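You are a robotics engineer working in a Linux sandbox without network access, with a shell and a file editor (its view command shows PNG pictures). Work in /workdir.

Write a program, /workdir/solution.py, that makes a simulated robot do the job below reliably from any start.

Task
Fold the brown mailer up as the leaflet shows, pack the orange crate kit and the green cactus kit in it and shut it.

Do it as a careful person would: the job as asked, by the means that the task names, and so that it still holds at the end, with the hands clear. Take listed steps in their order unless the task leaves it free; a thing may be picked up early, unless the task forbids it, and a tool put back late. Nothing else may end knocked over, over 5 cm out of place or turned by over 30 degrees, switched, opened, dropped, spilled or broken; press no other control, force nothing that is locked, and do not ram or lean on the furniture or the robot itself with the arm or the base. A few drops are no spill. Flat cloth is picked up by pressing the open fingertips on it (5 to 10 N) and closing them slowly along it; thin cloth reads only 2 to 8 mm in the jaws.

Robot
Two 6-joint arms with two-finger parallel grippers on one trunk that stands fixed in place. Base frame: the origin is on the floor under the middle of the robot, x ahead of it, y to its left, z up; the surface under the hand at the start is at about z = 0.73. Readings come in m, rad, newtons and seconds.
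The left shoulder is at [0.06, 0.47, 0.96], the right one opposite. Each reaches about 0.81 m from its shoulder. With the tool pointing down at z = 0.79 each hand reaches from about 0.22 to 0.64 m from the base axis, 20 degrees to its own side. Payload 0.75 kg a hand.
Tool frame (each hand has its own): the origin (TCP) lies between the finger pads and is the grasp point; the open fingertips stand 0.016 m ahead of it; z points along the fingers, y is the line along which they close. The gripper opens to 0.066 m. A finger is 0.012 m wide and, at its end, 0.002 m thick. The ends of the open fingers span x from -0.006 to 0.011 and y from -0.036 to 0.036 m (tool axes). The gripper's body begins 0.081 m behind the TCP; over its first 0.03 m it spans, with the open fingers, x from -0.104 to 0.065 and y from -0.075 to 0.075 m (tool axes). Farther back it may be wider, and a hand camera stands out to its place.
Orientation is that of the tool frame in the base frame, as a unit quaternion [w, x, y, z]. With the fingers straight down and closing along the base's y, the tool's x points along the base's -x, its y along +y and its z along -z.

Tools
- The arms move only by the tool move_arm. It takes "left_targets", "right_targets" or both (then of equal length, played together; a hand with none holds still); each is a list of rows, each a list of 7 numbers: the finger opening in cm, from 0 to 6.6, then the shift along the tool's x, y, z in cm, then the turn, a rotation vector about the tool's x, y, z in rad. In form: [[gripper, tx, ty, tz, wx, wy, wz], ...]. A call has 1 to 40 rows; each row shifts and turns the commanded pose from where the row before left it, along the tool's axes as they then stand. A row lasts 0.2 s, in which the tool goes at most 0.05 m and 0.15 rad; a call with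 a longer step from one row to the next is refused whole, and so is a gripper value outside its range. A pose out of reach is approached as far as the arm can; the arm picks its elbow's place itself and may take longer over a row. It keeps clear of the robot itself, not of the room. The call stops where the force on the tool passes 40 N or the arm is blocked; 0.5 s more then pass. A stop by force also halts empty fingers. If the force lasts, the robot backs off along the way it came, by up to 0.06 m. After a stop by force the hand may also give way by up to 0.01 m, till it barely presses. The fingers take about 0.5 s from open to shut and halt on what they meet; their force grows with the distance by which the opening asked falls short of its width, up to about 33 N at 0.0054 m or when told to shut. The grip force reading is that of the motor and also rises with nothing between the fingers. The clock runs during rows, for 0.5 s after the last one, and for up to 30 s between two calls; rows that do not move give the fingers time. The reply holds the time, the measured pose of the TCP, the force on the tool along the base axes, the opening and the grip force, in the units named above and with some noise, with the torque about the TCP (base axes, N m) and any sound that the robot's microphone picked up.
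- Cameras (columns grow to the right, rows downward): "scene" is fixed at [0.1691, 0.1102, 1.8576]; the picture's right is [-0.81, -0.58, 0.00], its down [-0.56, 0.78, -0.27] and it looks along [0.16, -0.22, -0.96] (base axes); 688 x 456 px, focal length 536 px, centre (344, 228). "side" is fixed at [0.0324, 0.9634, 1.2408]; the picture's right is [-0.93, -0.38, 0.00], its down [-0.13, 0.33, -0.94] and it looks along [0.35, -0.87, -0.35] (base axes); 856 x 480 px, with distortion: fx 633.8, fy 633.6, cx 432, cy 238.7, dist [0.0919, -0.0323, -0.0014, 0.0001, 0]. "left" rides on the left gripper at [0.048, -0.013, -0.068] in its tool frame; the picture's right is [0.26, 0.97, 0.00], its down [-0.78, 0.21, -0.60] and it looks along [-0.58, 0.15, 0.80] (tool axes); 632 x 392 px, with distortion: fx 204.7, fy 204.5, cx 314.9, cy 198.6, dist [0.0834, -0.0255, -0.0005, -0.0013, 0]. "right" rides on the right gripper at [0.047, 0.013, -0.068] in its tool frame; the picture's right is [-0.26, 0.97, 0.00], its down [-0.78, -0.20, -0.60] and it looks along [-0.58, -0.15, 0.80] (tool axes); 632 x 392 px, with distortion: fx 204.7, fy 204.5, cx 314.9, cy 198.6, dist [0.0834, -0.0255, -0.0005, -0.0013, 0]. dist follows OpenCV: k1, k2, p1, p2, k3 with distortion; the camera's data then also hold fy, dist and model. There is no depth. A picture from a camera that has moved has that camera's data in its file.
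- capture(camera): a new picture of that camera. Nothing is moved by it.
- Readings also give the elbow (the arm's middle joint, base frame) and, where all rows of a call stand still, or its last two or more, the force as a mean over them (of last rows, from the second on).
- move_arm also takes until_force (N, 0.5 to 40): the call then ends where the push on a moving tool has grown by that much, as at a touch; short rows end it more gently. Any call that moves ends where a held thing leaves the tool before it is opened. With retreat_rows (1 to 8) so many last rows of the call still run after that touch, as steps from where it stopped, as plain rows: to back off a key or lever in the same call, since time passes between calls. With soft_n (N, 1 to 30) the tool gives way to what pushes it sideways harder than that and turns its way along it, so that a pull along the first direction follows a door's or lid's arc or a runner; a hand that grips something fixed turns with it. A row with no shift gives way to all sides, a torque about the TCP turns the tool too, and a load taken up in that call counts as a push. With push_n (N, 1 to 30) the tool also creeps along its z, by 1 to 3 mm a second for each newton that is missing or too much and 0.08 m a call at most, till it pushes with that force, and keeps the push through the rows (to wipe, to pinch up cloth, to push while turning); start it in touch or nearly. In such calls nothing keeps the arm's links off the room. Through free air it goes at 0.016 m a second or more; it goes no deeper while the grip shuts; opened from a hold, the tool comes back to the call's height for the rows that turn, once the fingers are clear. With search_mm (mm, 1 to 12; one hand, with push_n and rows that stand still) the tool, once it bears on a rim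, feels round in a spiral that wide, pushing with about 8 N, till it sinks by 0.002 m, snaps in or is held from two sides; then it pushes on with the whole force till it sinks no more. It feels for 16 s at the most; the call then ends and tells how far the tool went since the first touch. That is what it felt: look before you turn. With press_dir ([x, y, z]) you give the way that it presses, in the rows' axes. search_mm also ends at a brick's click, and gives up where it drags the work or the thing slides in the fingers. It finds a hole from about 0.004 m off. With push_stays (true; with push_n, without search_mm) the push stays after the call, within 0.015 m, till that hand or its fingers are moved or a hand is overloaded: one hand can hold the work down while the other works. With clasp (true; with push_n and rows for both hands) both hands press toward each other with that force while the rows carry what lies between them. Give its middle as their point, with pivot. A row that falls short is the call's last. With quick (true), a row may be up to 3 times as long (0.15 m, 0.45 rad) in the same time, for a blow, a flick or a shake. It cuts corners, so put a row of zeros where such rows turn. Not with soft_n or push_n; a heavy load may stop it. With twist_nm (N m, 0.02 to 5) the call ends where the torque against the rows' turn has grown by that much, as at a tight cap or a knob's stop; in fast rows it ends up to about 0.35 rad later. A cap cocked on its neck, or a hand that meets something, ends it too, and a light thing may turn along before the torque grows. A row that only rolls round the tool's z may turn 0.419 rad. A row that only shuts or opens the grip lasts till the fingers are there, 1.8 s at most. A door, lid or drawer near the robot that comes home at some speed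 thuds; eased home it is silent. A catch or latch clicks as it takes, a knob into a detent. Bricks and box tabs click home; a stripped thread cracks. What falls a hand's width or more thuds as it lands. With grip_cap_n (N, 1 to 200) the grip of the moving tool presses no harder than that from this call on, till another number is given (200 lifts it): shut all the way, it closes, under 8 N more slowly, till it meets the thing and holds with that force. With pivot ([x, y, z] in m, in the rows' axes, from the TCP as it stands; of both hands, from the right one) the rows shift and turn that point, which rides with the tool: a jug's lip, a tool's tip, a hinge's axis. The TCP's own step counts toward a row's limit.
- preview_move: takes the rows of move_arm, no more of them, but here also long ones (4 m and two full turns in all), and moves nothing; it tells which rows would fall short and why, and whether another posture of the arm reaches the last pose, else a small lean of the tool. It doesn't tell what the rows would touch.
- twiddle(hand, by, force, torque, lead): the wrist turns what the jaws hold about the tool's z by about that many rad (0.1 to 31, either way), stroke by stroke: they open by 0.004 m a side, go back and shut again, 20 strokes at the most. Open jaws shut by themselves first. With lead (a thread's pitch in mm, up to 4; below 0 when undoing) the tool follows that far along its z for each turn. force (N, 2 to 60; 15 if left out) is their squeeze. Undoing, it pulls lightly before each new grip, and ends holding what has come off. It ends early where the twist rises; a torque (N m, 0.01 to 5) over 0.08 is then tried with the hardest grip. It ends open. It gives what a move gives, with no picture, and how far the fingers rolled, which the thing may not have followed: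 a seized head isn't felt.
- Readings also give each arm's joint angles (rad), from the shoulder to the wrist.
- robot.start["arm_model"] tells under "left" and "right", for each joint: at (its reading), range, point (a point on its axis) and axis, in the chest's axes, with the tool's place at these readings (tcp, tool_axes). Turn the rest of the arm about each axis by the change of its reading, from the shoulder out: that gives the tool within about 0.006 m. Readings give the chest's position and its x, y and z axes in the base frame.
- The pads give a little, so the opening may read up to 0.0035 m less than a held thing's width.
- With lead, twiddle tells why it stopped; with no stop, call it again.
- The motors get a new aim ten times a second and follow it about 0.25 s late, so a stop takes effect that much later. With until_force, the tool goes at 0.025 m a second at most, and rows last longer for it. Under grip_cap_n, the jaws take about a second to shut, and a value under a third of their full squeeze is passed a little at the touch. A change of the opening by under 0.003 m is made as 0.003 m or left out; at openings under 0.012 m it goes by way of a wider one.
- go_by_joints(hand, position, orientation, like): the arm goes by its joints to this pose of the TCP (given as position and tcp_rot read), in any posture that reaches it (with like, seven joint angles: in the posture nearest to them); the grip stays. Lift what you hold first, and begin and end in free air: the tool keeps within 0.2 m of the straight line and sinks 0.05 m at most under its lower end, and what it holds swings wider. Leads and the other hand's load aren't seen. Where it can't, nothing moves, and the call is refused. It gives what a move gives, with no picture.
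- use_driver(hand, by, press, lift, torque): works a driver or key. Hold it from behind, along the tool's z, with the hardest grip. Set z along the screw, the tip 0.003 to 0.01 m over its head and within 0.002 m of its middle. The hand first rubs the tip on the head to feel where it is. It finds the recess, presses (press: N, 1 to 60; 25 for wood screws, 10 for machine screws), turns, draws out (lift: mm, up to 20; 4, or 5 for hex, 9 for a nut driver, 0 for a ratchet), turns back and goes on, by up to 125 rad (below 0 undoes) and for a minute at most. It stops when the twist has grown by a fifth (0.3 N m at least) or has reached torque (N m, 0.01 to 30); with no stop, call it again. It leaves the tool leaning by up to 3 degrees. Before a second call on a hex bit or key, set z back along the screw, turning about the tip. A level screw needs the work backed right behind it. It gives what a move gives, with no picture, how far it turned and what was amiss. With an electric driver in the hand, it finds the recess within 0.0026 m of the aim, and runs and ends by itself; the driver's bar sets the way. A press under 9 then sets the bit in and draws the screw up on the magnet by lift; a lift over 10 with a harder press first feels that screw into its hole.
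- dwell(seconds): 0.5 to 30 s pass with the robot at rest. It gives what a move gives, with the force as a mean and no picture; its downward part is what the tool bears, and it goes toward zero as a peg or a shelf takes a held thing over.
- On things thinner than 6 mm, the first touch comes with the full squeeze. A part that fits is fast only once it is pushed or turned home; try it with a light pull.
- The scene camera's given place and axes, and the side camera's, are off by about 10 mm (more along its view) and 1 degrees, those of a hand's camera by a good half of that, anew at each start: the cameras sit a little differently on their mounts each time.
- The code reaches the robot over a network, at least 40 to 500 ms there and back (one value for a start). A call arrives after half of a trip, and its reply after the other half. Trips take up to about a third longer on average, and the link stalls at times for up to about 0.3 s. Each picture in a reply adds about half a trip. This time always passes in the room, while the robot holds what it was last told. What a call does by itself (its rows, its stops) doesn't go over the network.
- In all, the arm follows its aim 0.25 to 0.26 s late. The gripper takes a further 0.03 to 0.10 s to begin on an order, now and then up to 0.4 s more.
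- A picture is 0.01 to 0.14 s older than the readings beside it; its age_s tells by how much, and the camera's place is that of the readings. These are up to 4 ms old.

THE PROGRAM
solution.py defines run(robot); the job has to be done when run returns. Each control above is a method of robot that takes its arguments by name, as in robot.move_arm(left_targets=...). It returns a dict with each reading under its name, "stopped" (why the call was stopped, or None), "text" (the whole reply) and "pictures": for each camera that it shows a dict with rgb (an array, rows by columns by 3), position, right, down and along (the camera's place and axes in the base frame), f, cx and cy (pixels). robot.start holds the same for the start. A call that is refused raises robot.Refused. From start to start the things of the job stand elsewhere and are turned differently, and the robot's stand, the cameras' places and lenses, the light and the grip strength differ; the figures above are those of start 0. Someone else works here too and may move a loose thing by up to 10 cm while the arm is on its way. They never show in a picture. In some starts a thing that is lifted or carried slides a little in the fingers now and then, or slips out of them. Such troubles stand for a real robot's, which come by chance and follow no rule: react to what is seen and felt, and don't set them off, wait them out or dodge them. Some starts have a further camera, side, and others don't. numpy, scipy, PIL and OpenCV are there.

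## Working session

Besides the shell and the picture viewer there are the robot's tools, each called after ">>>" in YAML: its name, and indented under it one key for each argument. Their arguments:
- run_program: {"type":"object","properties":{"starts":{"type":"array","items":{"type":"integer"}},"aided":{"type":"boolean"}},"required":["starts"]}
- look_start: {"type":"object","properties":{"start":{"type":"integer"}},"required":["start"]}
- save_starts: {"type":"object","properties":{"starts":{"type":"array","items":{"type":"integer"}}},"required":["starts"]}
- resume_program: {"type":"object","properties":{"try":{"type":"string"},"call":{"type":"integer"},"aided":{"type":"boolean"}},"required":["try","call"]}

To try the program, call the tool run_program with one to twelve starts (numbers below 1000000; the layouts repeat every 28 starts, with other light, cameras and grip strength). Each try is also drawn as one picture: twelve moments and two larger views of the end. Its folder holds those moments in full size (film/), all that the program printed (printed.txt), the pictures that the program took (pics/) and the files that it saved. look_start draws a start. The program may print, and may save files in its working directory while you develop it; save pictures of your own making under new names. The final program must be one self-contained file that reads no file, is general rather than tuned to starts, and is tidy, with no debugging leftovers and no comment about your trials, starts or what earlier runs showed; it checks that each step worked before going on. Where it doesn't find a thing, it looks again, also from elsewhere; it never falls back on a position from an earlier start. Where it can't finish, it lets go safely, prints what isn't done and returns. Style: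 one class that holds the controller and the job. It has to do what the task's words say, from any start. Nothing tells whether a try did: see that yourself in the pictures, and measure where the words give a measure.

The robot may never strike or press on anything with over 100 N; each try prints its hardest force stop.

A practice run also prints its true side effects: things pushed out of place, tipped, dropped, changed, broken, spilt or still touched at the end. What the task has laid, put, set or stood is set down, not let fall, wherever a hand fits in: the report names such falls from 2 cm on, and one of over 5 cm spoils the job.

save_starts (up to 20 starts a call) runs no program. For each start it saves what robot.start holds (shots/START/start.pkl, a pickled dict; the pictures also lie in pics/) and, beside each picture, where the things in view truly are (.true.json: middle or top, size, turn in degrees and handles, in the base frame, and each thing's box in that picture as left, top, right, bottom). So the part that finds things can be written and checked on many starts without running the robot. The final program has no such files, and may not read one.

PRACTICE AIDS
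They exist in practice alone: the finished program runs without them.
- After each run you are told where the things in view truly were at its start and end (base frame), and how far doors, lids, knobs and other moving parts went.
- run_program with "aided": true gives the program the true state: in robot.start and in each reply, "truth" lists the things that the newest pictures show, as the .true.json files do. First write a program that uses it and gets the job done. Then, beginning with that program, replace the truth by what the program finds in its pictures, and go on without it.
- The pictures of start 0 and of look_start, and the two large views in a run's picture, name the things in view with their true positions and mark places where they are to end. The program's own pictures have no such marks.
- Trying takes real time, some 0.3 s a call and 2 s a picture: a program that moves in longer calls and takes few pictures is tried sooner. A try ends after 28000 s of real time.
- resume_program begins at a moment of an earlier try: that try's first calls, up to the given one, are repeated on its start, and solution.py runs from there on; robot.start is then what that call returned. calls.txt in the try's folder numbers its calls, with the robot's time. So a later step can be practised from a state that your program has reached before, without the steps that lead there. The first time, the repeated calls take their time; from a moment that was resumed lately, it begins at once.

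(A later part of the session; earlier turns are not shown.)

```bash
cd /workdir; cat src/m_motion.py src/n_seeing.py src/o_hands.py
```

```text
class Motion:
    def setup_arms(self):
        self.readings = self.robot.start
        model = self.readings["arm_model"]
        self.shoulder = {h: pose(np.add(self.readings["chest position"], model[h]["point"][1])) for h in HANDS}
        self.joints = {}
        self.trail = {h: np.array([STICK, -STICK]) for h in HANDS}    # behind the aim, either way
        self.way = {h: np.zeros(6) for h in HANDS}
        self.note(self.readings)
        self.aim = {h: self.read_tcp(h) for h in HANDS}
        self.goal = {h: (self.tip(h), OPEN, np.zeros(3)) for h in HANDS}
        self.planned = dict(self.joints)

    def note(self, reply):
        self.readings = reply
        for h in HANDS:
            read = np.delete(reply[h + "_joint angles"], 2) * [SIDE[h], 1, 1, SIDE[h], 1, SIDE[h]]
            self.joints[h] = inverse(inv(self.shoulder[h]) @ self.read_tcp(h) @ pose(FINGERTIP), read)

    def read_tcp(self, hand):
        w, x, y, z = self.readings[hand + "_tcp_rot"]
        return pose(self.readings[hand + "_position"], Rotation.from_quat([x, y, z, w]).as_matrix())

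    def tip(self, hand, joints=None, state=None):
        """Where the fingertips' middle truly is."""
        offset, stand, _ = (self.state if state is None else state)[PART[hand]].reshape(3, 6)
        return self.shoulder[hand] @ nudge(stand) @ forward((self.joints[hand] if joints is None else joints) + offset)[0]

    def sampled(self, hand, keys, speed, spin):
        """The way through the key frames (pose, opening, force), cut into rows."""
        rows, last = [], self.goal[hand]
        for key in keys:
            key = key if isinstance(key, tuple) else (key,)
            frame = key[0]
            gap = key[1] if len(key) > 1 and key[1] is not None else last[1]
            force = np.array(key[2], float) if len(key) > 2 else np.zeros(3)
            distance, angle = apart(last[0], frame)
            count = int(np.ceil(max(distance / speed / 0.2, angle / spin / 0.2, norm(force - last[2]) / 8, 0.5)))
            for share in np.arange(1, count + 1) / count:
                rows.append((between(last[0], frame, share), last[1] + share * (gap - last[1]),
                             last[2] + share * (force - last[2])))
            last = (frame, gap, force)
        return rows

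    def aims(self, hand, rows):
        """What to command so that the soft, sticking joints follow these rows."""
        shoulder, q, way = self.shoulder[hand], self.planned[hand], self.way[hand]
        offset, stand, _ = self.state[PART[hand]].reshape(3, 6)
        for frame, gap, force in rows:
            wanted = inverse(inv(shoulder @ nudge(stand)) @ frame, q + offset) - offset
            load = GIVE * (forward(wanted)[1].T @ force)
            way = np.clip(way + wrap(wanted - q) / 0.002, -1, 1)
            q = wanted
            up, down = self.trail[hand]
            trail = (up + down) / 2 + way * (up - down) / 2
            yield shoulder @ forward(q + load + trail)[0] @ pose(-FINGERTIP), gap, q, way

    def move(self, speed=0.2, spin=0.65, rest=0, free=False, grip=None, **paths):
        """Plays the hands' paths together; a path that is not played in full is an error."""
        rows = {h: self.sampled(h, p if isinstance(p, list) else [p], speed, spin) for h, p in paths.items()}
        count = max(map(len, rows.values())) + rest
        plans = {h: list(self.aims(h, r + r[-1:] * (count - len(r)))) for h, r in rows.items()}
        still = {h: (self.aim[h], self.goal[h][1]) for h in HANDS}
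        for h in plans:
            self.goal[h], self.planned[h], self.way[h] = rows[h][-1], *plans[h][-1][2:]
        whole = self.play([still | {h: plans[h][i][:2] for h in plans} for i in range(count)], list(plans), grip)
        if not whole:
            for h in HANDS if self.readings["stopped"] else plans:
                self.aim[h], self.planned[h] = self.read_tcp(h), self.joints[h]
                self.goal[h] = (self.tip(h), self.goal[h][1], np.zeros(3))
            raise RuntimeError(self.readings["stopped"] or "a pose is out of reach")
        for h in plans if free else ():
            _, _, q, way = plans[h][-1]
            error = np.clip(wrap(q - self.joints[h]), -0.01, 0.01) * (STICK > 0)
            self.trail[h] += 0.35 * error * np.array([way > 0.9, way < -0.9])

    def play(self, stations, hands, grip):
        """Commands these poses and openings in turn. Card that slides out from between the jaws is no reason to stop."""
        options = {} if grip is None else {"grip_cap_n": grip}
        while stations:
            table, leads_to = {h: [] for h in hands}, []
            for i, station in enumerate(stations):
                sizes = [apart(self.aim[h], station[h][0]) for h in hands]
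                parts = int(np.ceil(max(max(d / 0.049, a / 0.148, 0.5) for d, a in sizes)))
                if len(leads_to) + parts > 40:
                    break
                leads_to += [i] * parts
                for h in hands:
                    start, (end, gap) = self.aim[h], station[h]
                    for share in np.arange(1, parts + 1) / parts:
                        here = between(start, end, share)
                        step = inv(self.aim[h]) @ here
                        table[h].append([min(max(gap * 100, 0), 6.6), *step[:3, 3] * 100, *rotvec(step[:3, :3])])
                        self.aim[h] = here
            reply = self.robot.move_arm(**{h + "_targets": t for h, t in table.items()}, **options)
            self.note(reply)
            self.heard += reply["text"]
            slid = re.search(r"row (\d+).*left the tool", reply["stopped"] or "")
            if slid:
                self.aim = {h: self.read_tcp(h) for h in HANDS}
                stations, hands, options = stations[leads_to[min(int(slid[1]), len(leads_to)) - 1]:], HANDS, {}
            elif reply["stopped"] or "short" in reply["text"] or "out of reach" in reply["text"]:
                return False
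            else:
                stations = stations[leads_to[-1] + 1:]
        return True

    def grip(self, hand, gap, cap=200):
        """Works the jaws alone and waits for them. Returns their opening."""
        self.goal[hand] = (self.goal[hand][0], gap, self.goal[hand][2])
        still = [[gap * 100, 0, 0, 0, 0, 0, 0]]
        self.note(self.robot.move_arm(**{hand + "_targets": still * 2}, grip_cap_n=cap))
        self.heard += self.readings["text"]
        return self.readings[hand + "_finger_gap"]

    def lag(self, hand):
        return apart(self.tip(hand), self.goal[hand][0])[0]

    def at_ease(self, hand, frame):
        """Whether the arm takes this pose well within its limits, with the gripper off the robot's plate."""
        q = inverse(inv(self.shoulder[hand]) @ frame)
        body = apply(frame, BODY)
        return (q[1] < 1.08 and 0.62 < q[2] < 2.85 and 0.35 < q[4] < 2.0 and max(abs(q[3]), abs(q[5])) < 2.8
                and np.all((body[:, 0] > PLATE[0]) | (body[:, 2] > PLATE[1])))
class Seeing:
    def capture(self, camera):
        """A picture, with what is needed to place its camera."""
        picture = dict(self.robot.capture(camera=camera)["pictures"][camera], camera=camera)
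        picture["given"] = given_pose(picture)
        if camera in HANDS:
            picture["joints"] = self.joints[camera]
            picture["given"] = inv(self.read_tcp(camera) @ pose(FINGERTIP)) @ picture["given"]
        picture["seen"] = features(picture["rgb"])
        return picture

    def camera_pose(self, picture, state=None):
        state = self.state if state is None else state
        camera = picture["camera"]
        if camera in HANDS:
            return self.tip(camera, picture["joints"], state) @ nudge(state[PART[camera]][12:]) @ picture["given"]
        return picture["given"] @ nudge(state[PART[camera]])

    def mailer(self, state=None):
        x, y, yaw = (self.state if state is None else state)[PART["mailer"]]
        return pose([x, y, TABLE], rot([0, 0, yaw]))

    def derivative(self, function, *parts):
        base = function(self.state)
        jacobian = np.zeros((len(base), len(self.state)))
        for part in parts:
            for i in range(PART[part].start, PART[part].stop):
                jacobian[:, i] = (function(self.state + 1e-5 * np.eye(len(self.state))[i]) - base) / 1e-5
        return jacobian

    def correct(self, jacobian, miss, noise):
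        """A Kalman step."""
        gain = self.spread @ jacobian.T @ inv(jacobian @ self.spread @ jacobian.T + noise)
        self.state = self.state + gain @ miss
        self.spread = self.spread - gain @ jacobian @ self.spread
        self.spread = (self.spread + self.spread.T) / 2

    def doubt(self, shift, degrees):
        """The mailer may have moved by about so much."""
        part = PART["mailer"]
        self.spread[part, part] += np.diag([shift, shift, rad(degrees)]) ** 2

    def find_blank(self, picture, anywhere):
        """Searches a picture for the flat blank and, if it shows, takes it to be there."""
        x, y, yaw = self.state[PART["mailer"]]
        if anywhere:
            yaws, centre, reach = rad(np.arange(-180, 180, 3)), (0.4, -0.05), 0.4
        else:
            yaws, centre, reach = yaw + rad(np.arange(-9, 10, 1.5)), (x, y), 0.07
        return search_blank(picture, picture["seen"], self.camera_pose(picture), yaws, centre, reach)

    def measure_flat(self, picture, guess=None):
        """Learns from the panels that lie flat in a picture. Returns how well they matched."""
        def blank(state):
            return inv(self.camera_pose(picture, state)) @ self.mailer(state)

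        def deviation(state):
            change = inv(expected) @ blank(state)
            return np.r_[change[:3, 3], rotvec(change[:3, :3])]

        expected = blank(self.state)
        jacobian = self.derivative(deviation, picture["camera"], "mailer")
        floor = np.diag(mm(0.4, 0.4, 0.4, 1.5, 1.5, 1.5) ** 2)
        spread = jacobian @ self.spread @ jacobian.T + floor
        start = np.zeros(6)
        if guess is not None:
            start = deviation(np.r_[self.state[:-3], guess])
        seen, usable = self.flat_only(picture, expected)
        rough = np.sqrt(spread[0, 0] + spread[1, 1]) > 0.003
        scales = (6, 6, 4, 4, 3, 3, 2, 2, 1.4, 1, 1) if rough else (3, 2, 2, 1.4, 1, 1)
        move, information, likeness = fit_blank(picture, seen, expected @ nudge(start), spread, usable, scales)
        if likeness > 0.3:
            noise = inv(information + 1e-3 * inv(spread))
            change = nudge(start) @ nudge(move)
            miss = np.r_[change[:3, 3], rotvec(change[:3, :3])] + noise @ inv(spread) @ move
            self.correct(jacobian, miss, noise + floor)
        return likeness

    def flat_only(self, picture, blank):
        """The picture without the raised panels, and the part of the template that still holds."""
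        frames = panel_frames(self.fold)
        lifted = [name for name, frame in frames.items() if not np.allclose(frame, np.eye(4))]
        seen = picture["seen"].copy()
        hidden = np.zeros(seen.shape[:2], np.uint8)
        for name in lifted:
            outline = corners(name)
            outline = np.vstack([np.linspace(a, b, 6) for a, b in zip(outline, np.roll(outline, -1, 0))])
            at = pixels(picture, apply(blank @ frames[name], outline))
            cv2.fillPoly(hidden, [np.clip(at, -3000, 3000).astype(np.int32)], 1)
        margin = 15 if picture["camera"] in HANDS else 7
        seen[..., 2] *= 1 - cv2.dilate(hidden, np.ones((margin, margin), np.uint8))
        return seen, cv2.dilate(painted([PANELS[name][3] for name in lifted]), np.ones((7, 7))) == 0

    def measure_fingers(self, pictures):
        """Learns the camera's mount from where the open fingertips show in its pictures."""
        picture, hand = pictures[0], pictures[0]["camera"]

        def tips(state):
            return inv(nudge(state[PART[hand]][12:]) @ picture["given"])

        def expected(state):
            return pixels(picture, apply(tips(state), TIP_CORNERS)).ravel()

        bright = np.max([p["rgb"][..., 0] for p in pictures], 0).astype(np.float32)
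        miss = find_tip_corners(picture, bright, tips(self.state)).ravel() - expected(self.state)
        jacobian, noise = self.derivative(expected, hand), 0.8 ** 2 * np.eye(8)
        if miss @ inv(jacobian @ self.spread @ jacobian.T + noise) @ miss < 60:
            self.correct(jacobian, miss, noise)
        return miss
WORK = pose([0.338, -0.045, TABLE], turn(2, -90))      # where the blank is folded: its lid away from the robot


class Hands:
    def spot(self, hand, point, azimuth=180, slope=90, roll=90, frame=None):
        """A fingertip pose in the mailer's frame (mm, degrees), given for the right hand, mirrored for the left."""
        mirror = np.diag([SIDE[hand], 1, 1])
        tool = mirror @ facing(azimuth, slope, roll) @ np.diag([1, SIDE[hand], 1])
        return (self.mailer() if frame is None else frame) @ pose(mirror @ mm(*point), tool)

    def toward(self, hand, vector):
        """A direction in the mailer's frame, given for the right hand, in base axes."""
        return self.mailer()[:3, :3] @ np.multiply(vector, [SIDE[hand], 1, 1])

    def beside(self, hand, frame, *by):
        return shifted(frame, self.toward(hand, mm(*by)))

    def angle(self, hand, name):
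        return self.fold[own(hand, name)]

    def on(self, hand, name, point, change):
        """Where a point of a panel (mm, in the flat blank) goes if some creases change; all as for the right hand."""
        mirror = np.array([SIDE[hand], 1, 1])
        fold = self.fold | {own(hand, key): angle for key, angle in change.items()}
        return folded(own(hand, name), point * mirror, fold) * mirror

    def nip(self, hand, name, point, heading, change=(), up=1, back=0, lift=0):
        """A pose with the pads on a panel's faces and the fingers pointing along a heading in its plane."""
        mirror = np.diag([SIDE[hand], 1, 1])
        along, across = np.r_[ray(heading), 0], np.array([0, 0, up])
        tool = mirror @ np.c_[np.cross(across, along), across, along] @ np.diag([1, SIDE[hand], 1])
        fold = self.fold | {own(hand, key): angle for key, angle in dict(change).items()}
        place = mirror @ (mm(*point, 1.5 + lift) - along * back / 1000)
        return self.mailer() @ panel_frames(fold)[own(hand, name)] @ pose(place, tool)

    def route(self, hand, frames):
        """These poses, with more between them so that the wrist's joints turn evenly and it never passes straight."""
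        back = inv(self.shoulder[hand])
        last = self.goal[hand][0]
        q = inverse(back @ last, self.planned[hand])
        for frame in frames:
            end = inverse(back @ frame)
            count = int(np.abs(end - q)[3:].max() / 0.4) + 1
            for share in np.arange(1, count) / count:
                here, joints = back @ between(last, frame, share), q + share * (end - q)
                for _ in range(6):
                    here[:3, :3] = between(here, forward(joints)[0], 0.6)[:3, :3]
                    joints[:3] = inverse(here)[:3]
                yield self.shoulder[hand] @ pose(here[:3, 3], forward(joints)[0][:3, :3])
            yield frame
            last, q = frame, end

    def fly(self, gap=None, rest=0, **goals):
        """A move through free air."""
        paths = {h: [(frame, gap) for frame in self.route(h, g if isinstance(g, list) else [g])]
                 for h, g in goals.items()}
        self.move(speed=0.24, spin=0.72, rest=rest, free=True, **paths)

    def stand_by(self, *hands):
        """Takes hands to where they are clear of the mailer and see it."""
        self.fly(gap=0.04, **{h: self.spot(h, (190, -10, 160), 180, 72, 60) for h in hands})

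    def hold(self, hand, point, *tool, gap=0, force=16):
        """Presses the fingertips on the card that lies flat, after a last look from above."""
        self.fly(gap=gap, **{hand: raised(self.spot(hand, (*point, 3), *tool), 30)})
        self.look()
        frame = self.spot(hand, (*point, 3), *tool)
        self.move(speed=0.06, **{hand: [frame, (frame, gap, [0, 0, -force])]})

    def lift(self, *hands, by=60):
        """Takes the force off, then rises."""
        self.move(speed=0.15, **{h: [self.goal[h][0], raised(self.goal[h][0], by)] for h in hands})

    def slide(self, hand, by):
        """Slides what the hand presses on. Returns how far the fingertips went."""
        frame, gap, force = self.goal[hand]
        start, end = self.tip(hand), shifted(frame, by)
        pull = force - 0.2 * force[2] * unit(by)
        self.move(speed=0.1, **{hand: [(frame, gap, pull), (end, gap, pull), (end, gap, force)]})
        went = (self.tip(hand) - start)[:2, 3]
        self.move(**{hand: (shifted(frame, np.r_[went, 0]), gap, force)})
        return went

    def drag(self, hand, place, within=0.012):
        """Slides the mailer, under the hand that holds it, to a place that it is too far from."""
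        way = place - self.state[PART["mailer"]][:2]
        if norm(way) > within:
            self.state[PART["mailer"]][:2] += self.slide(hand, np.r_[way, 0])
            self.doubt(0.004 + 0.05 * norm(way), 2 + 20 * norm(way))
            self.look()

    def pinch(self, hand):
        """Shuts the jaws. Returns whether there is one layer of card between them."""
        return 0.0008 < self.grip(hand, 0) < 0.004

    def swinger(self, hand, name, place, roll, slope=79):
        """Makes key frames that put the outer pad's tip under a panel, at a radius and angle about its crease."""
        _, point, axis, _ = PANELS[own("right", name)]
        out = np.array([-axis[1], axis[0], 0])
        crease = np.r_[point + place * np.abs(axis), 0]
        azimuth = np.degrees(np.arctan2(-out[1], -out[0]))

        def key(radius, angle, height=0.0, push=0.0, gap=OPEN):
            root, tip = self.on(hand, name, crease + np.outer([0, radius], out), {name: angle})
            frame = self.spot(hand, tip + [0, 0, height], azimuth, slope, roll)
            across = frame[:3, 1] * np.sign(frame[2, 1])
            return shifted(frame, across * gap / 2), gap, self.toward(hand, push * unit(root - tip))
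        return key

    def pry(self, hand, key, reach, degrees, squeeze):
        """Lifts a flat panel by its edge: the pad stands on the table, presses on the edge and swings up with it."""
        self.fly(gap=OPEN, **{hand: key(reach + 6, 0, 25)[0]})
        self.look()
        self.move(speed=0.04, **{hand: [key(reach + 6, 0, -2.5), key(reach + 1, 0, -2.5)]})
        frame, gap, force = self.goal[OTHER[hand]]

        def braced(*keys):
            return {hand: list(keys), OTHER[hand]: [(frame, gap, force - 0.8 * k[2] * [1, 1, 0]) for k in keys]}

        self.move(**braced(*[key(reach, 0, -2, push) for push in np.linspace(0, squeeze, 4)[1:]]))
        self.move(**braced(*[key(reach, angle, 0, squeeze) for angle in np.linspace(5, degrees, int(degrees / 6))]))
        self.move(**braced(key(reach, degrees), key(reach + 10, degrees, 4), key(reach + 20, degrees, 8)))

    def crease(self, hand, name, point, heading, up, top, rest, upright=0):
        """Takes a flap of the lid by its faces, bends it to `top` and follows it as it springs back to `rest`.

        Meanwhile the back wall may be drawn upright by some degrees.
        """
        def at(angle, back=0, drawn=0):
            return self.nip(hand, name, point, heading, {name: angle, "back": self.fold["back"] + drawn}, up, back)

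        self.fly(gap=0.04, **{hand: at(self.angle(hand, name), 60)})
        self.look(own(hand, name))
        start = self.angle(hand, name)
        self.move(speed=0.12, **{hand: [at(start, 50), at(start)]})
        expect(self.pinch(hand), f"the jaws missed the {name}")
        there, back = np.linspace([start, 0, 0], [top, 0, upright], 9), np.linspace([top, 0, upright], [rest, 0, 0], 5)
        self.move(speed=0.08, **{hand: [at(*key) for key in (*there, *back)]})
        self.fold[own(hand, name)] = rest
        self.grip(hand, 0.03)
        self.move(speed=0.15, **{hand: at(rest, 60)})

    def withdraw(self):
        """Lets go of everything and backs both hands out, along their fingers, to above the mailer."""
        self.move(rest=2, **{h: (self.goal[h][0], min(max(self.goal[h][1], self.readings[h + "_finger_gap"] + 0.008), OPEN))
                             for h in HANDS})
        for hand in sorted(HANDS, key=lambda h: -self.tip(h)[2, 3]):
            frame = self.goal[hand][0]
            here = apply(inv(self.mailer()), frame[:3, 3])
            if abs(here[0]) < 0.17 or here[2] < 0.1:
                back = np.clip((0.11 - here[2]) / max(-frame[2, 2], 0.1), 0.05, 0.11)
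                frame = frame @ pose([0, 0, -back])
                frame = shifted(frame, [0, 0, max(TABLE + 0.11 - frame[2, 3], 0)])
                self.move(speed=0.1, **{hand: frame})
            self.fly(**{hand: shifted(frame, [0, -SIDE[hand] * 0.06, 0.02])})
        self.fly(gap=0.04, **{h: self.spot(h, (230, 20, 170), 180, 75, 60, WORK) for h in HANDS})
```

```bash
cd /workdir; cat dev/run.py src/x_job.py dev/LG; cat src/r_walls.py
```

```text
"""development harness: logging, checkpoints, and stand-ins for sight that use the truth"""
import pickle,os,glob,time,traceback
from core import *
import core
cv2.setNumThreads(1)
np.set_printoptions(precision=1,suppress=True,linewidth=170)
LONG={'front':'front wall','back':'back wall','lid':'lid','tuck':'tuck flap'}
for h in HANDS: LONG.update({f'{h} outer':f'{h} outer wall',f'{h} top':f'{h} wall top',f'{h} inner':f'{h} inner wall',f'{h} wing':f'{h} lid wing',f'{h} front ear':f'{h} front ear',f'{h} back ear':f'{h} back ear'})
SHORT={n:(''.join(w[0] for w in n.split()) if ' ' in n else {'front':'F','back':'B','lid':'L','tuck':'T'}[n]) for n in LONG}
KITNAME={'orange':'orange crate kit','green':'green cactus kit'}
class Spy:
    def __init__(s,robot,dev): s._r=robot; s._d=dev; s.start=robot.start; s.Refused=robot.Refused
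    def __getattr__(s,n):
        f=getattr(s._r,n)
        def g(**k):
            r=f(**k); s._d.spy(n,k,r); return r
        return g
class Logged(Packer):
    SKIP=('robot','out','log','pics','readings','truth','seen','fresh','t0')
    def __init__(s,robot):
        s.out=open('log.txt','w'); s.truth={}; s.seen={}; s.fresh={}; s.log=[]; s.pics=[]; s.ncall=0; s.nlook=0; s.step=0; s.names=None; s.t0=time.time()
        s.spy('start',{},robot.start); Packer.__init__(s,Spy(robot,s))
    def p(s,*a): print(*a,file=s.out,flush=True)
    def spy(s,n,k,r):
        if n!='start': s.ncall+=1
        if 'truth' in r:
            s.seen={t['name'].replace('brown mailer ',''):t for t in r['truth']}; s.truth.update(s.seen); s.fresh.update(s.seen)
        if r.get('stopped'): s.p('   STOPPED',s.where(),r['stopped'][:90])
        for l in r.get('text','').split('\n'):
            if n!='start' and any(w in l for w in('sound','heard','short','click','thud')): s.p('   TEXT',s.where(),l[:140])
        if n=='capture':
            c=k['camera']; p=r['pictures'][c]; name=f'p{len(s.pics):03d}_{c}.png'; cv2.imwrite(name,p['rgb'][:,:,::-1])
            s.pics.append({a:b for a,b in p.items() if a!='rgb'}|dict(file=name,camera=c,look=s.nlook,step=s.step,names=s.names,where=s.where(),truth=dict(s.seen),joints={h:s.joints[h].copy() for h in HANDS},state=s.state.copy(),spread=s.spread.copy(),fold=dict(s.fold),tcp={h:s.read_tcp(h) for h in HANDS},gaps={h:s.readings[h+'_finger_gap'] for h in HANDS},shoulder=s.shoulder,ncall=s.ncall))
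        else: s.log.append({a:b for a,b in r.items() if a not in('pictures','text','arm_model')})
    def where(s):
        st=[f for f in traceback.extract_stack() if f.filename.endswith('core.py') and f.name not in('move','play','attempt','capture','fly','look')]
        return '>'.join(f'{f.name}' for f in st[-2:])+(f':{st[-1].lineno}' if st else '')
    def save(s): pickle.dump((s.log,s.pics),open('log.pkl','wb'))
    def angles(s,T): return ' '.join(f"{SHORT[n]}={T[l]['now']:.0f}" for n,l in LONG.items() if l in T and abs(T[l]['now'])>2.5)
    def q(s,tag='',T=None):
        m=s.truth.get('brown mailer')
        s.p(f"{s.ncall} {s.readings['clock']:.0f}s",tag,'|',*(['%.0f,%.0f,%.0f'%(m['centre'][0]*1000,m['centre'][1]*1000,m['yaw'])+(f" tilt{m['tilt']}" if m['tilt'] else ''),s.angles(T or s.seen)] if m else []))
    def err(s,h):
        T=s.tip(h);G=s.goal[h][0]; e=s.mailer()[:3,:3].T@(T-G)[:3,3]*1000; return f"{h[0]}e{e[0]:.0f},{e[1]:.0f},{e[2]:.0f} g{s.readings[h+'_finger_gap']*1000:.1f}"
    def probe(s,tag): s.q(f"  {tag} {s.err('left')} {s.err('right')}")
    def mark(s):
        pickle.dump({k:v for k,v in s.__dict__.items() if k not in s.SKIP}|{'truth':s.truth},open(f'ck_{s.step:02d}_{s.readings["clock"]:.1f}.pkl','wb'))
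    def resume(s):
        c=s.readings['clock']
        if c>0:
            n=os.getcwd().split('start')[-1].split('_')[0]
            f=min(sorted(glob.glob(f'/workdir/runs/*_start{n}/ck_*_*.pkl'))[::-1],key=lambda f:abs(float(f[:-4].split('_')[-1])-c))
            t=s.truth; s.__dict__.update(pickle.load(open(f,'rb'))); s.truth.update(t); s.note(s.readings); s.p('resumed',f,c)
    def main(s,until=99,skip=()):
        try:
            s.resume()
            for i,(what,*step) in enumerate(s.steps()):
                if i<s.step or i in skip: continue
                if i>until: break
                s.step=i; s.note(s.robot.dwell(seconds=.5)); s.mark(); s.p(f'== {i} {what} (call {s.ncall}, {s.readings["clock"]:.0f}s, real {time.time()-s.t0:.0f}s cpu {time.process_time():.0f}s)')
                s.attempt(what,*step); s.save()
            s.step=i; s.note(s.robot.dwell(seconds=.5)); s.mark(); s.p(f'== END (call {s.ncall}, {s.readings["clock"]:.0f}s, real {time.time()-s.t0:.0f}s cpu {time.process_time():.0f}s)')
        except RuntimeError as e: s.p('GAVE UP',e)
        except Exception: s.p(traceback.format_exc()[-900:])
        finally: s.save()
    def true_place(s):
        m=s.truth['brown mailer']; return np.array([*m['centre'][:2],rad(m['yaw'])])
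    def true_kit(s,name):
        t=s.truth[KITNAME[name]]; return pose([*t['centre'][:2],t['foot_top_z'][0]],turn(2,t['yaw']-90))
class Aided(Logged):
    gauge=np.zeros(3)
    def regauge(s): s.gauge=s.state[-3:]-s.true_place(); s.gauge[2]=0
    def calibrate(s):
        ok=Packer.calibrate(s); s.regauge(); s.p('   gauge',s.gauge*1000,'yaw',np.degrees(wrap(s.state[-1]-s.true_place()[2])).round(1)); return ok
    def look(s,*names):
        s.nlook+=1; s.names=names; s.fresh={}; pics=[s.capture(c) for c in('scene','left','right')]; s.names=None
        s.state[-3:]=s.true_place()+s.gauge
        for n,l in LONG.items():
            if l in s.fresh: s.fold[n]=s.fresh[l]['now']
        s.q(f'look{s.nlook} {s.where()}',s.fresh)
    def find_kit(s,name,hand,near):
        s.nlook+=1; s.names=(name,); s.capture(hand); s.names=None
        K=shifted(s.true_kit(name),s.gauge*[1,1,0]); K=min((K,K@pose(rotation=turn(2,180))),key=lambda k:apart(k,near)[1]); s.kits[name]=K
        t=s.truth[KITNAME[name]]; s.p('   kit',name,hand,t['centre'],t['yaw'],t['tilt']); return K
    def locate_kit(s,name):
        s.nlook+=1; s.names=(name,); s.capture('scene'); s.capture('left'); s.names=None
        s.kits[name]=shifted(s.true_kit(name),s.gauge*[1,1,0]); return s.kits[name]
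    def packed(s,name):
        K=inv(s.mailer())@shifted(s.true_kit(name),s.gauge*[1,1,0]); s.p('   packed',name,K[:3,3]*1000,s.truth[KITNAME[name]]['tilt']); return abs(K[0,3])<.06 and abs(K[1,3])<.02
class Job:
    def steps(self):
        yield "find the mailer", self.find_mailer
        yield "calibrate the arms", self.calibrate
        yield "move the kits aside", self.park_kits
        yield "lay the blank square", self.place_blank
        yield "calibrate the arms", self.calibrate
        yield "lift the lid", self.lift_lid
        yield "lift the front wall", self.lever_front
        yield "fold the back wall", self.fold_back
        yield "fold the front wall", self.fold_front
        for hand in ("right", "left"):
            yield f"fold the {hand} ears", self.fold_ears, hand
        for hand in ("right", "left"):
            yield f"fold the {hand} side wall", self.fold_side, hand
        for name in KITS:
            yield f"pack the {name} kit", self.pack, name
        yield "fold the left wing", self.fold_wing, "left"
        yield "bend the tuck flap", self.bend_tuck, "right"
        yield "fold the right wing", self.fold_wing, "right"
        yield "shut the lid", self.shut_lid, "right"

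    def attempt(self, what, step, *arguments):
        """Tries a step until its check passes; after a mishap the hands let go and it is seen how things stand."""
        for _ in range(3):
            try:
                if step(*arguments):
                    return
                trouble = "its check failed"
            except RuntimeError as error:
                trouble = str(error)
                self.probe("mishap: " + trouble)
                self.on_rim.clear()
                self.withdraw()
                self.look(*PANELS)
        raise RuntimeError(f"could not {what}: {trouble}")

    def probe(self, tag):
        pass
#!/bin/bash
# LG run start [grep -v pattern] : compact log
f=$(ls -d /workdir/runs/$(printf %03d $((10#$1)))_start$2)/log.txt
sed -E 's/fold_side>//; s/ [0-9]+s / /; s/:[0-9]+ \|/ |/' $f | grep -v "  ear" | sed -E "s/ ($3)=-?[0-9]+//g" | cut -c1-${W:-150}
# Where the box stands for its walls, for rolling its sides and for packing: each is limited by the arms' reach.
WALLS_AT, SIDES_AT, PACKING_AT = (0.378, -0.05), (0.397, -0.028), (0.365, -0.015)
# Pushing the lid over from behind. By the back wall's angle: the fingertip's radius, azimuth, slope and roll.
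PUSH = np.array([(42, 104, 189, 14, 24), (60, 90, 196, 16, 22), (80, 72, 201, 22, 24), (100, 60, 202, 23, 24),
                 (120, 55, 205, 28, 24), (140, 52, 206, 33, 27), (170, 50, 207, 39, 28)], float)


class Walls:
    def lift_lid(self):
        """Bends a wing up as a handle and lifts the lid and the back wall by it."""
        def handle(back, gap=0, depth=22):
            point = self.on("right", "wing", (76.5 + depth, 180, 1.5), {"back": back, "wing": 90})
            return self.spot("right", point, 90, 84 - 0.62 * back, 0), gap

        key = self.swinger("right", "wing", 183, 90)
        self.fly(gap=OPEN, left=self.spot("left", (100, 100, 120), 160, 70, 70),
                 right=self.spot("right", (150, 120, 90), 180, 79, 90))
        self.hold("left", (40, 170), 150, 57, 60)
        self.fold.update(back=0, lid=0)
        if self.fold["right wing"] < 20:
            self.pry("right", key, 55.5, 80, 9)
            self.fold["right wing"] = 36
        self.fly(gap=OPEN, right=key(75, 45, 15)[0])
        self.look("right wing")
        expect(self.fold["right wing"] > 15, "the wing did not come up")
        self.move(speed=0.15, right=[key(72, 8), key(45, 12)])
        self.move(speed=0.08, right=[key(45, 35, gap=0.06), key(45, 55, gap=0.05), key(45, 70, gap=0.04),
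                                     handle(0, 0.02, 30), handle(0, 0.012)])
        self.fold["right wing"] = 90
        expect(self.pinch("right"), "the jaws missed the wing")
        self.lift("left", by=30)
        self.hold("left", (55, -20), 175, 58, 0)
        self.move(speed=0.07, rest=10, right=[handle(a) for a in np.linspace(0, 98, 11)[1:]])
        self.move(speed=0.07, right=[handle(a) for a in np.linspace(98, 45, 6)[1:]])
        self.grip("right", 0.03)
        self.fold.update({"back": 42, "right wing": 52})
        self.move(right=(handle(45)[0] @ pose(mm(0, 0, -60)), 0.05))
        self.stand_by("right")
        self.look("back", "right wing")
        if self.fold["back"] > 30:
            self.drag("left", WALLS_AT)
        self.lift("left", by=50)
        self.stand_by("left")
        return self.fold["back"] > 30

    def lever_front(self):
        """Starts the front wall: one fingertip stands on the floor while the other squeezes the edge and tilts up."""
        def edge(radius, height):
            return self.swinger("right", "front", 45, -90, 81)(radius, 0, height)[0]

        def tilted(angle, gap=0.065):
            tool = self.spot("right", (0, 0, 0), 90, 87.4 + angle, -90)[:3, :3]
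            across = tool[:, 1] * np.sign(tool[:, 1] @ out)
            return pose(pad - across * 0.033 if angle < 0 else pad - out * 0.0655 + mm(0, 0, 3) + across * gap / 2, tool)

        self.fly(gap=OPEN, left=self.spot("left", (170, -20, 110), 180, 80, 0),
                 right=[self.spot("right", (130, -20, 130), 180, 85, 0), self.spot("right", (60, -80, 80), 90, 85, -90),
                        edge(72.5, 25)])
        self.look()
        self.move(speed=0.04, right=[edge(72.5, -1.5), edge(54.5, -1.5)])
        out, down, tip = self.toward("right", [0, -1, 0]), np.array([0, 0, -19.0]), self.tip("right")
        pad = np.r_[(tip[:3, 3] + tip[:3, 1] * np.sign(tip[:3, 1] @ out) * 0.033)[:2], TABLE]
        self.move(right=[(tilted(-5), OPEN, down / 2), (tilted(-2), OPEN, down), (tilted(0), OPEN, down)])
        for top in (26, 36, 36):
            self.move(grip=9, right=(tilted(0), 0.044, down))
            gap = self.readings["right_finger_gap"]
            self.move(grip=15, spin=0.5, rest=2, right=[(tilted(a, gap), 0.044, down) for a in np.linspace(1.5, top, 7)])
            self.move(spin=0.6, right=[(tilted(top - 14, gap), 0.044, down), (tilted(top - 20), OPEN, down),
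                                       (tilted(0), OPEN, down)])
        self.move(grip=200, speed=0.1, right=[tilted(0), shifted(tilted(0), out * 0.008 + mm(0, 0, 50))])
        self.fold["front"] = 23
        self.fly(right=[self.spot("right", (110, -70, 100), 90, 85, -90), self.spot("right", (160, -20, 130), 180, 85, 0)])
        self.look("front")
        return self.fold["front"] > 12

    def fold_back(self):
        """Pushes the back wall far over; the lid meets the holding hand and bends back instead of going along."""
        def at(angle, x=48):
            radius, *tool = (np.interp(angle, PUSH[:, 0], column) for column in PUSH.T[1:])
            point = self.on("right", "back", (x, 56.5 + radius, -3), {"back": angle})
            push = np.interp(angle, [start, 90, 115, 130], [0, 2, 2.5, 5])
            return self.spot("right", point, *tool), 0, push * self.toward("right", turn(0, angle)[:, 2])

        start = min(self.fold["back"], self.fold["back"] + self.fold["lid"] / 2)
        self.fly(gap=0, right=[self.spot("right", (170, 0, 120), 190, 60, 60),
                               self.spot("right", (180, 80, 110), 190, 30, 40), at(start - 10, 170)[0]],
                 left=[self.spot("left", (130, -30, 110), 180, 80, 0), self.spot("left", (30, -45, 80), 90, 65, -90)])
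        self.hold("left", (0, -40), 90, 56, -90, force=20)
        self.drag("left", WALLS_AT, 0.025)
        self.move(speed=0.1, right=[at(start - 10, 160)[0], at(start - 10)[0]])
        self.move(speed=0.07, rest=15, right=[at(a) for a in np.linspace(start, 165, 14)])
        self.move(speed=0.1, right=[at(a)[0] for a in np.linspace(165, 66, 8)[1:]])
        self.move(right=at(66, 170)[0])
        self.fold.update(back=74, lid=-10)
        self.lift("left", by=75)
        self.fly(left=self.spot("left", (60, -95, 85), 90, 79, -90), right=self.spot("right", (190, 40, 120), 190, 40, 50))
        self.look("back", "lid")
        return self.fold["back"] > 64

    def fold_front(self):
        """Sweeps the front wall up and far over."""
        def at(angle, gap=OPEN, off=0, depth=14):
            key = self.swinger("left", "front", 55, -90)
            if angle >= 79:
                return key(63.5 - depth, angle, gap=gap)[:2]
            frame = key(63.5, angle, gap=gap)[0]
            across = frame[:3, 1] * np.sign(frame[2, 1])
            frame = shifted(frame, (frame[:3, 2] * depth - across * off) / 1000)
            return shifted(frame, [0, 0, max(TABLE + 0.001 - frame[2, 3] + across[2] * gap / 2, 0)]), gap

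        def push(angle):
            force = np.interp(angle, [start, start + 12], [0, 3]) * turn(0, -angle)[:, 2]
            force[1] += np.interp(angle, [20, 35, 70], [1.5, 2, 0])
            return *at(angle, np.interp(angle, [40, 90], [OPEN, 0.025])), self.toward("left", force)

        self.fly(left=self.spot("left", (55, -95, 85), 90, 79, -90),
                 right=[self.spot("right", (180, 30, 120), 190, 45, 55), self.spot("right", (100, 20, 90), 180, 55, 80)])
        self.hold("right", (70, 24), 178, 56, 83, force=21)
        start = self.fold["front"]
        self.move(speed=0.1, left=[at(start, off=9, depth=-25), at(start, off=9)])
        self.move(speed=0.07, rest=15, left=[push(a) for a in np.linspace(start, 155, 16)])
        self.move(speed=0.1, left=[at(a, 0.025) for a in np.linspace(155, 68, 6)[1:]] + [at(68, 0.025, depth=-25)])
        self.fold["front"] = 77
        self.fly(left=[self.spot("left", (130, -70, 130), 90, 79, -90), self.spot("left", (170, -20, 140), 180, 80, 0)])
        self.lift("right", by=20)
        self.move(right=self.beside("right", self.goal["right"][0], 45, -20, 60))
        self.stand_by(*HANDS)
        self.look("front")
        return self.fold["front"] > 64

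    def hold_floor(self, hand, x, y, slope, place, within):
        """Stands two fingertips on the floor between the walls, and keeps the box in its place."""
        self.fly(gap=0.026, **{hand: [self.spot(hand, (150, 0, 130), 180, 60, 90),
                                      self.spot(hand, (x + 25, y, 120), 180, slope, 180)]})
        self.hold(hand, (x, y), 180, slope, 180, gap=0.026, force=18)
        self.drag(hand, place, within)

    def leave_floor(self, hand):
        self.lift(hand, by=100)
        self.fly(**{hand: self.spot(hand, (150, 0, 130), 180, 60, 90)})

    def fold_ears(self, hand):
        """Folds one end's ears in, and lays the wing flat again that served as a handle."""
        wing, ears = own(hand, "wing"), [own(hand, wall + " ear") for wall in ("back", "front")]
        self.hold_floor(OTHER[hand], 5, -10, 72, WALLS_AT, 0.025)
        if self.fold[wing] > 14:
            self.fly(**{hand: self.spot(hand, (190, 20, 190), 180, 60, 20)})
            self.crease(hand, "wing", (112, 186), 232, 1, -32, -2, 86 - self.fold["back"])
            self.stand_by(hand)
        self.fly(gap=0, **{hand: self.spot(hand, (190, 30, 85), 180, 31, 25)})
        for wall, ear in zip(("back", "front"), ears):
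            if self.fold[ear] < 55:
                self.fold_ear(hand, wall)
        self.leave_floor(OTHER[hand])
        self.stand_by(*HANDS)
        self.look(wing, *ears, "back", "front")
        return self.fold[wing] < 14 and min(self.fold[ear] for ear in ears) > 55

    def fold_ear(self, hand, wall):
        ear, sign = wall + " ear", 1 if wall == "back" else -1

        def at(angle, *by):
            lean = np.interp(angle, [0, 40], [self.fold[wall], 83])
            point = self.on(hand, ear, (128, sign * 79, -3), {ear: angle, wall: lean})
            point[2] = 22
            frame = self.spot(hand, point, 180 + sign * np.interp(angle, [0, 90, 150], [8, -5, -8]), 35, 25)
            return self.beside(hand, frame, *by) if by else frame

        self.fly(gap=0, **{hand: at(-25, 45, 0, 30)})
        self.look(wall)
        self.move(speed=0.15, **{hand: at(-25)})
        for part in np.array_split(np.linspace(-10, 158, 12), 4):
            self.move(speed=0.07, **{hand: [at(a) for a in part]})
            self.probe("ear")
            expect(self.lag(hand) < 0.02 and self.lag(OTHER[hand]) < 0.015, f"the {ear} is stuck")
        self.move(speed=0.06, **{hand: [at(a) for a in np.linspace(158, 60, 5)[1:]]})
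        self.move(**{hand: at(60, 70, 0, 35)})
        self.fold[own(hand, ear)] = 78
        self.fold[wall] -= 6
```

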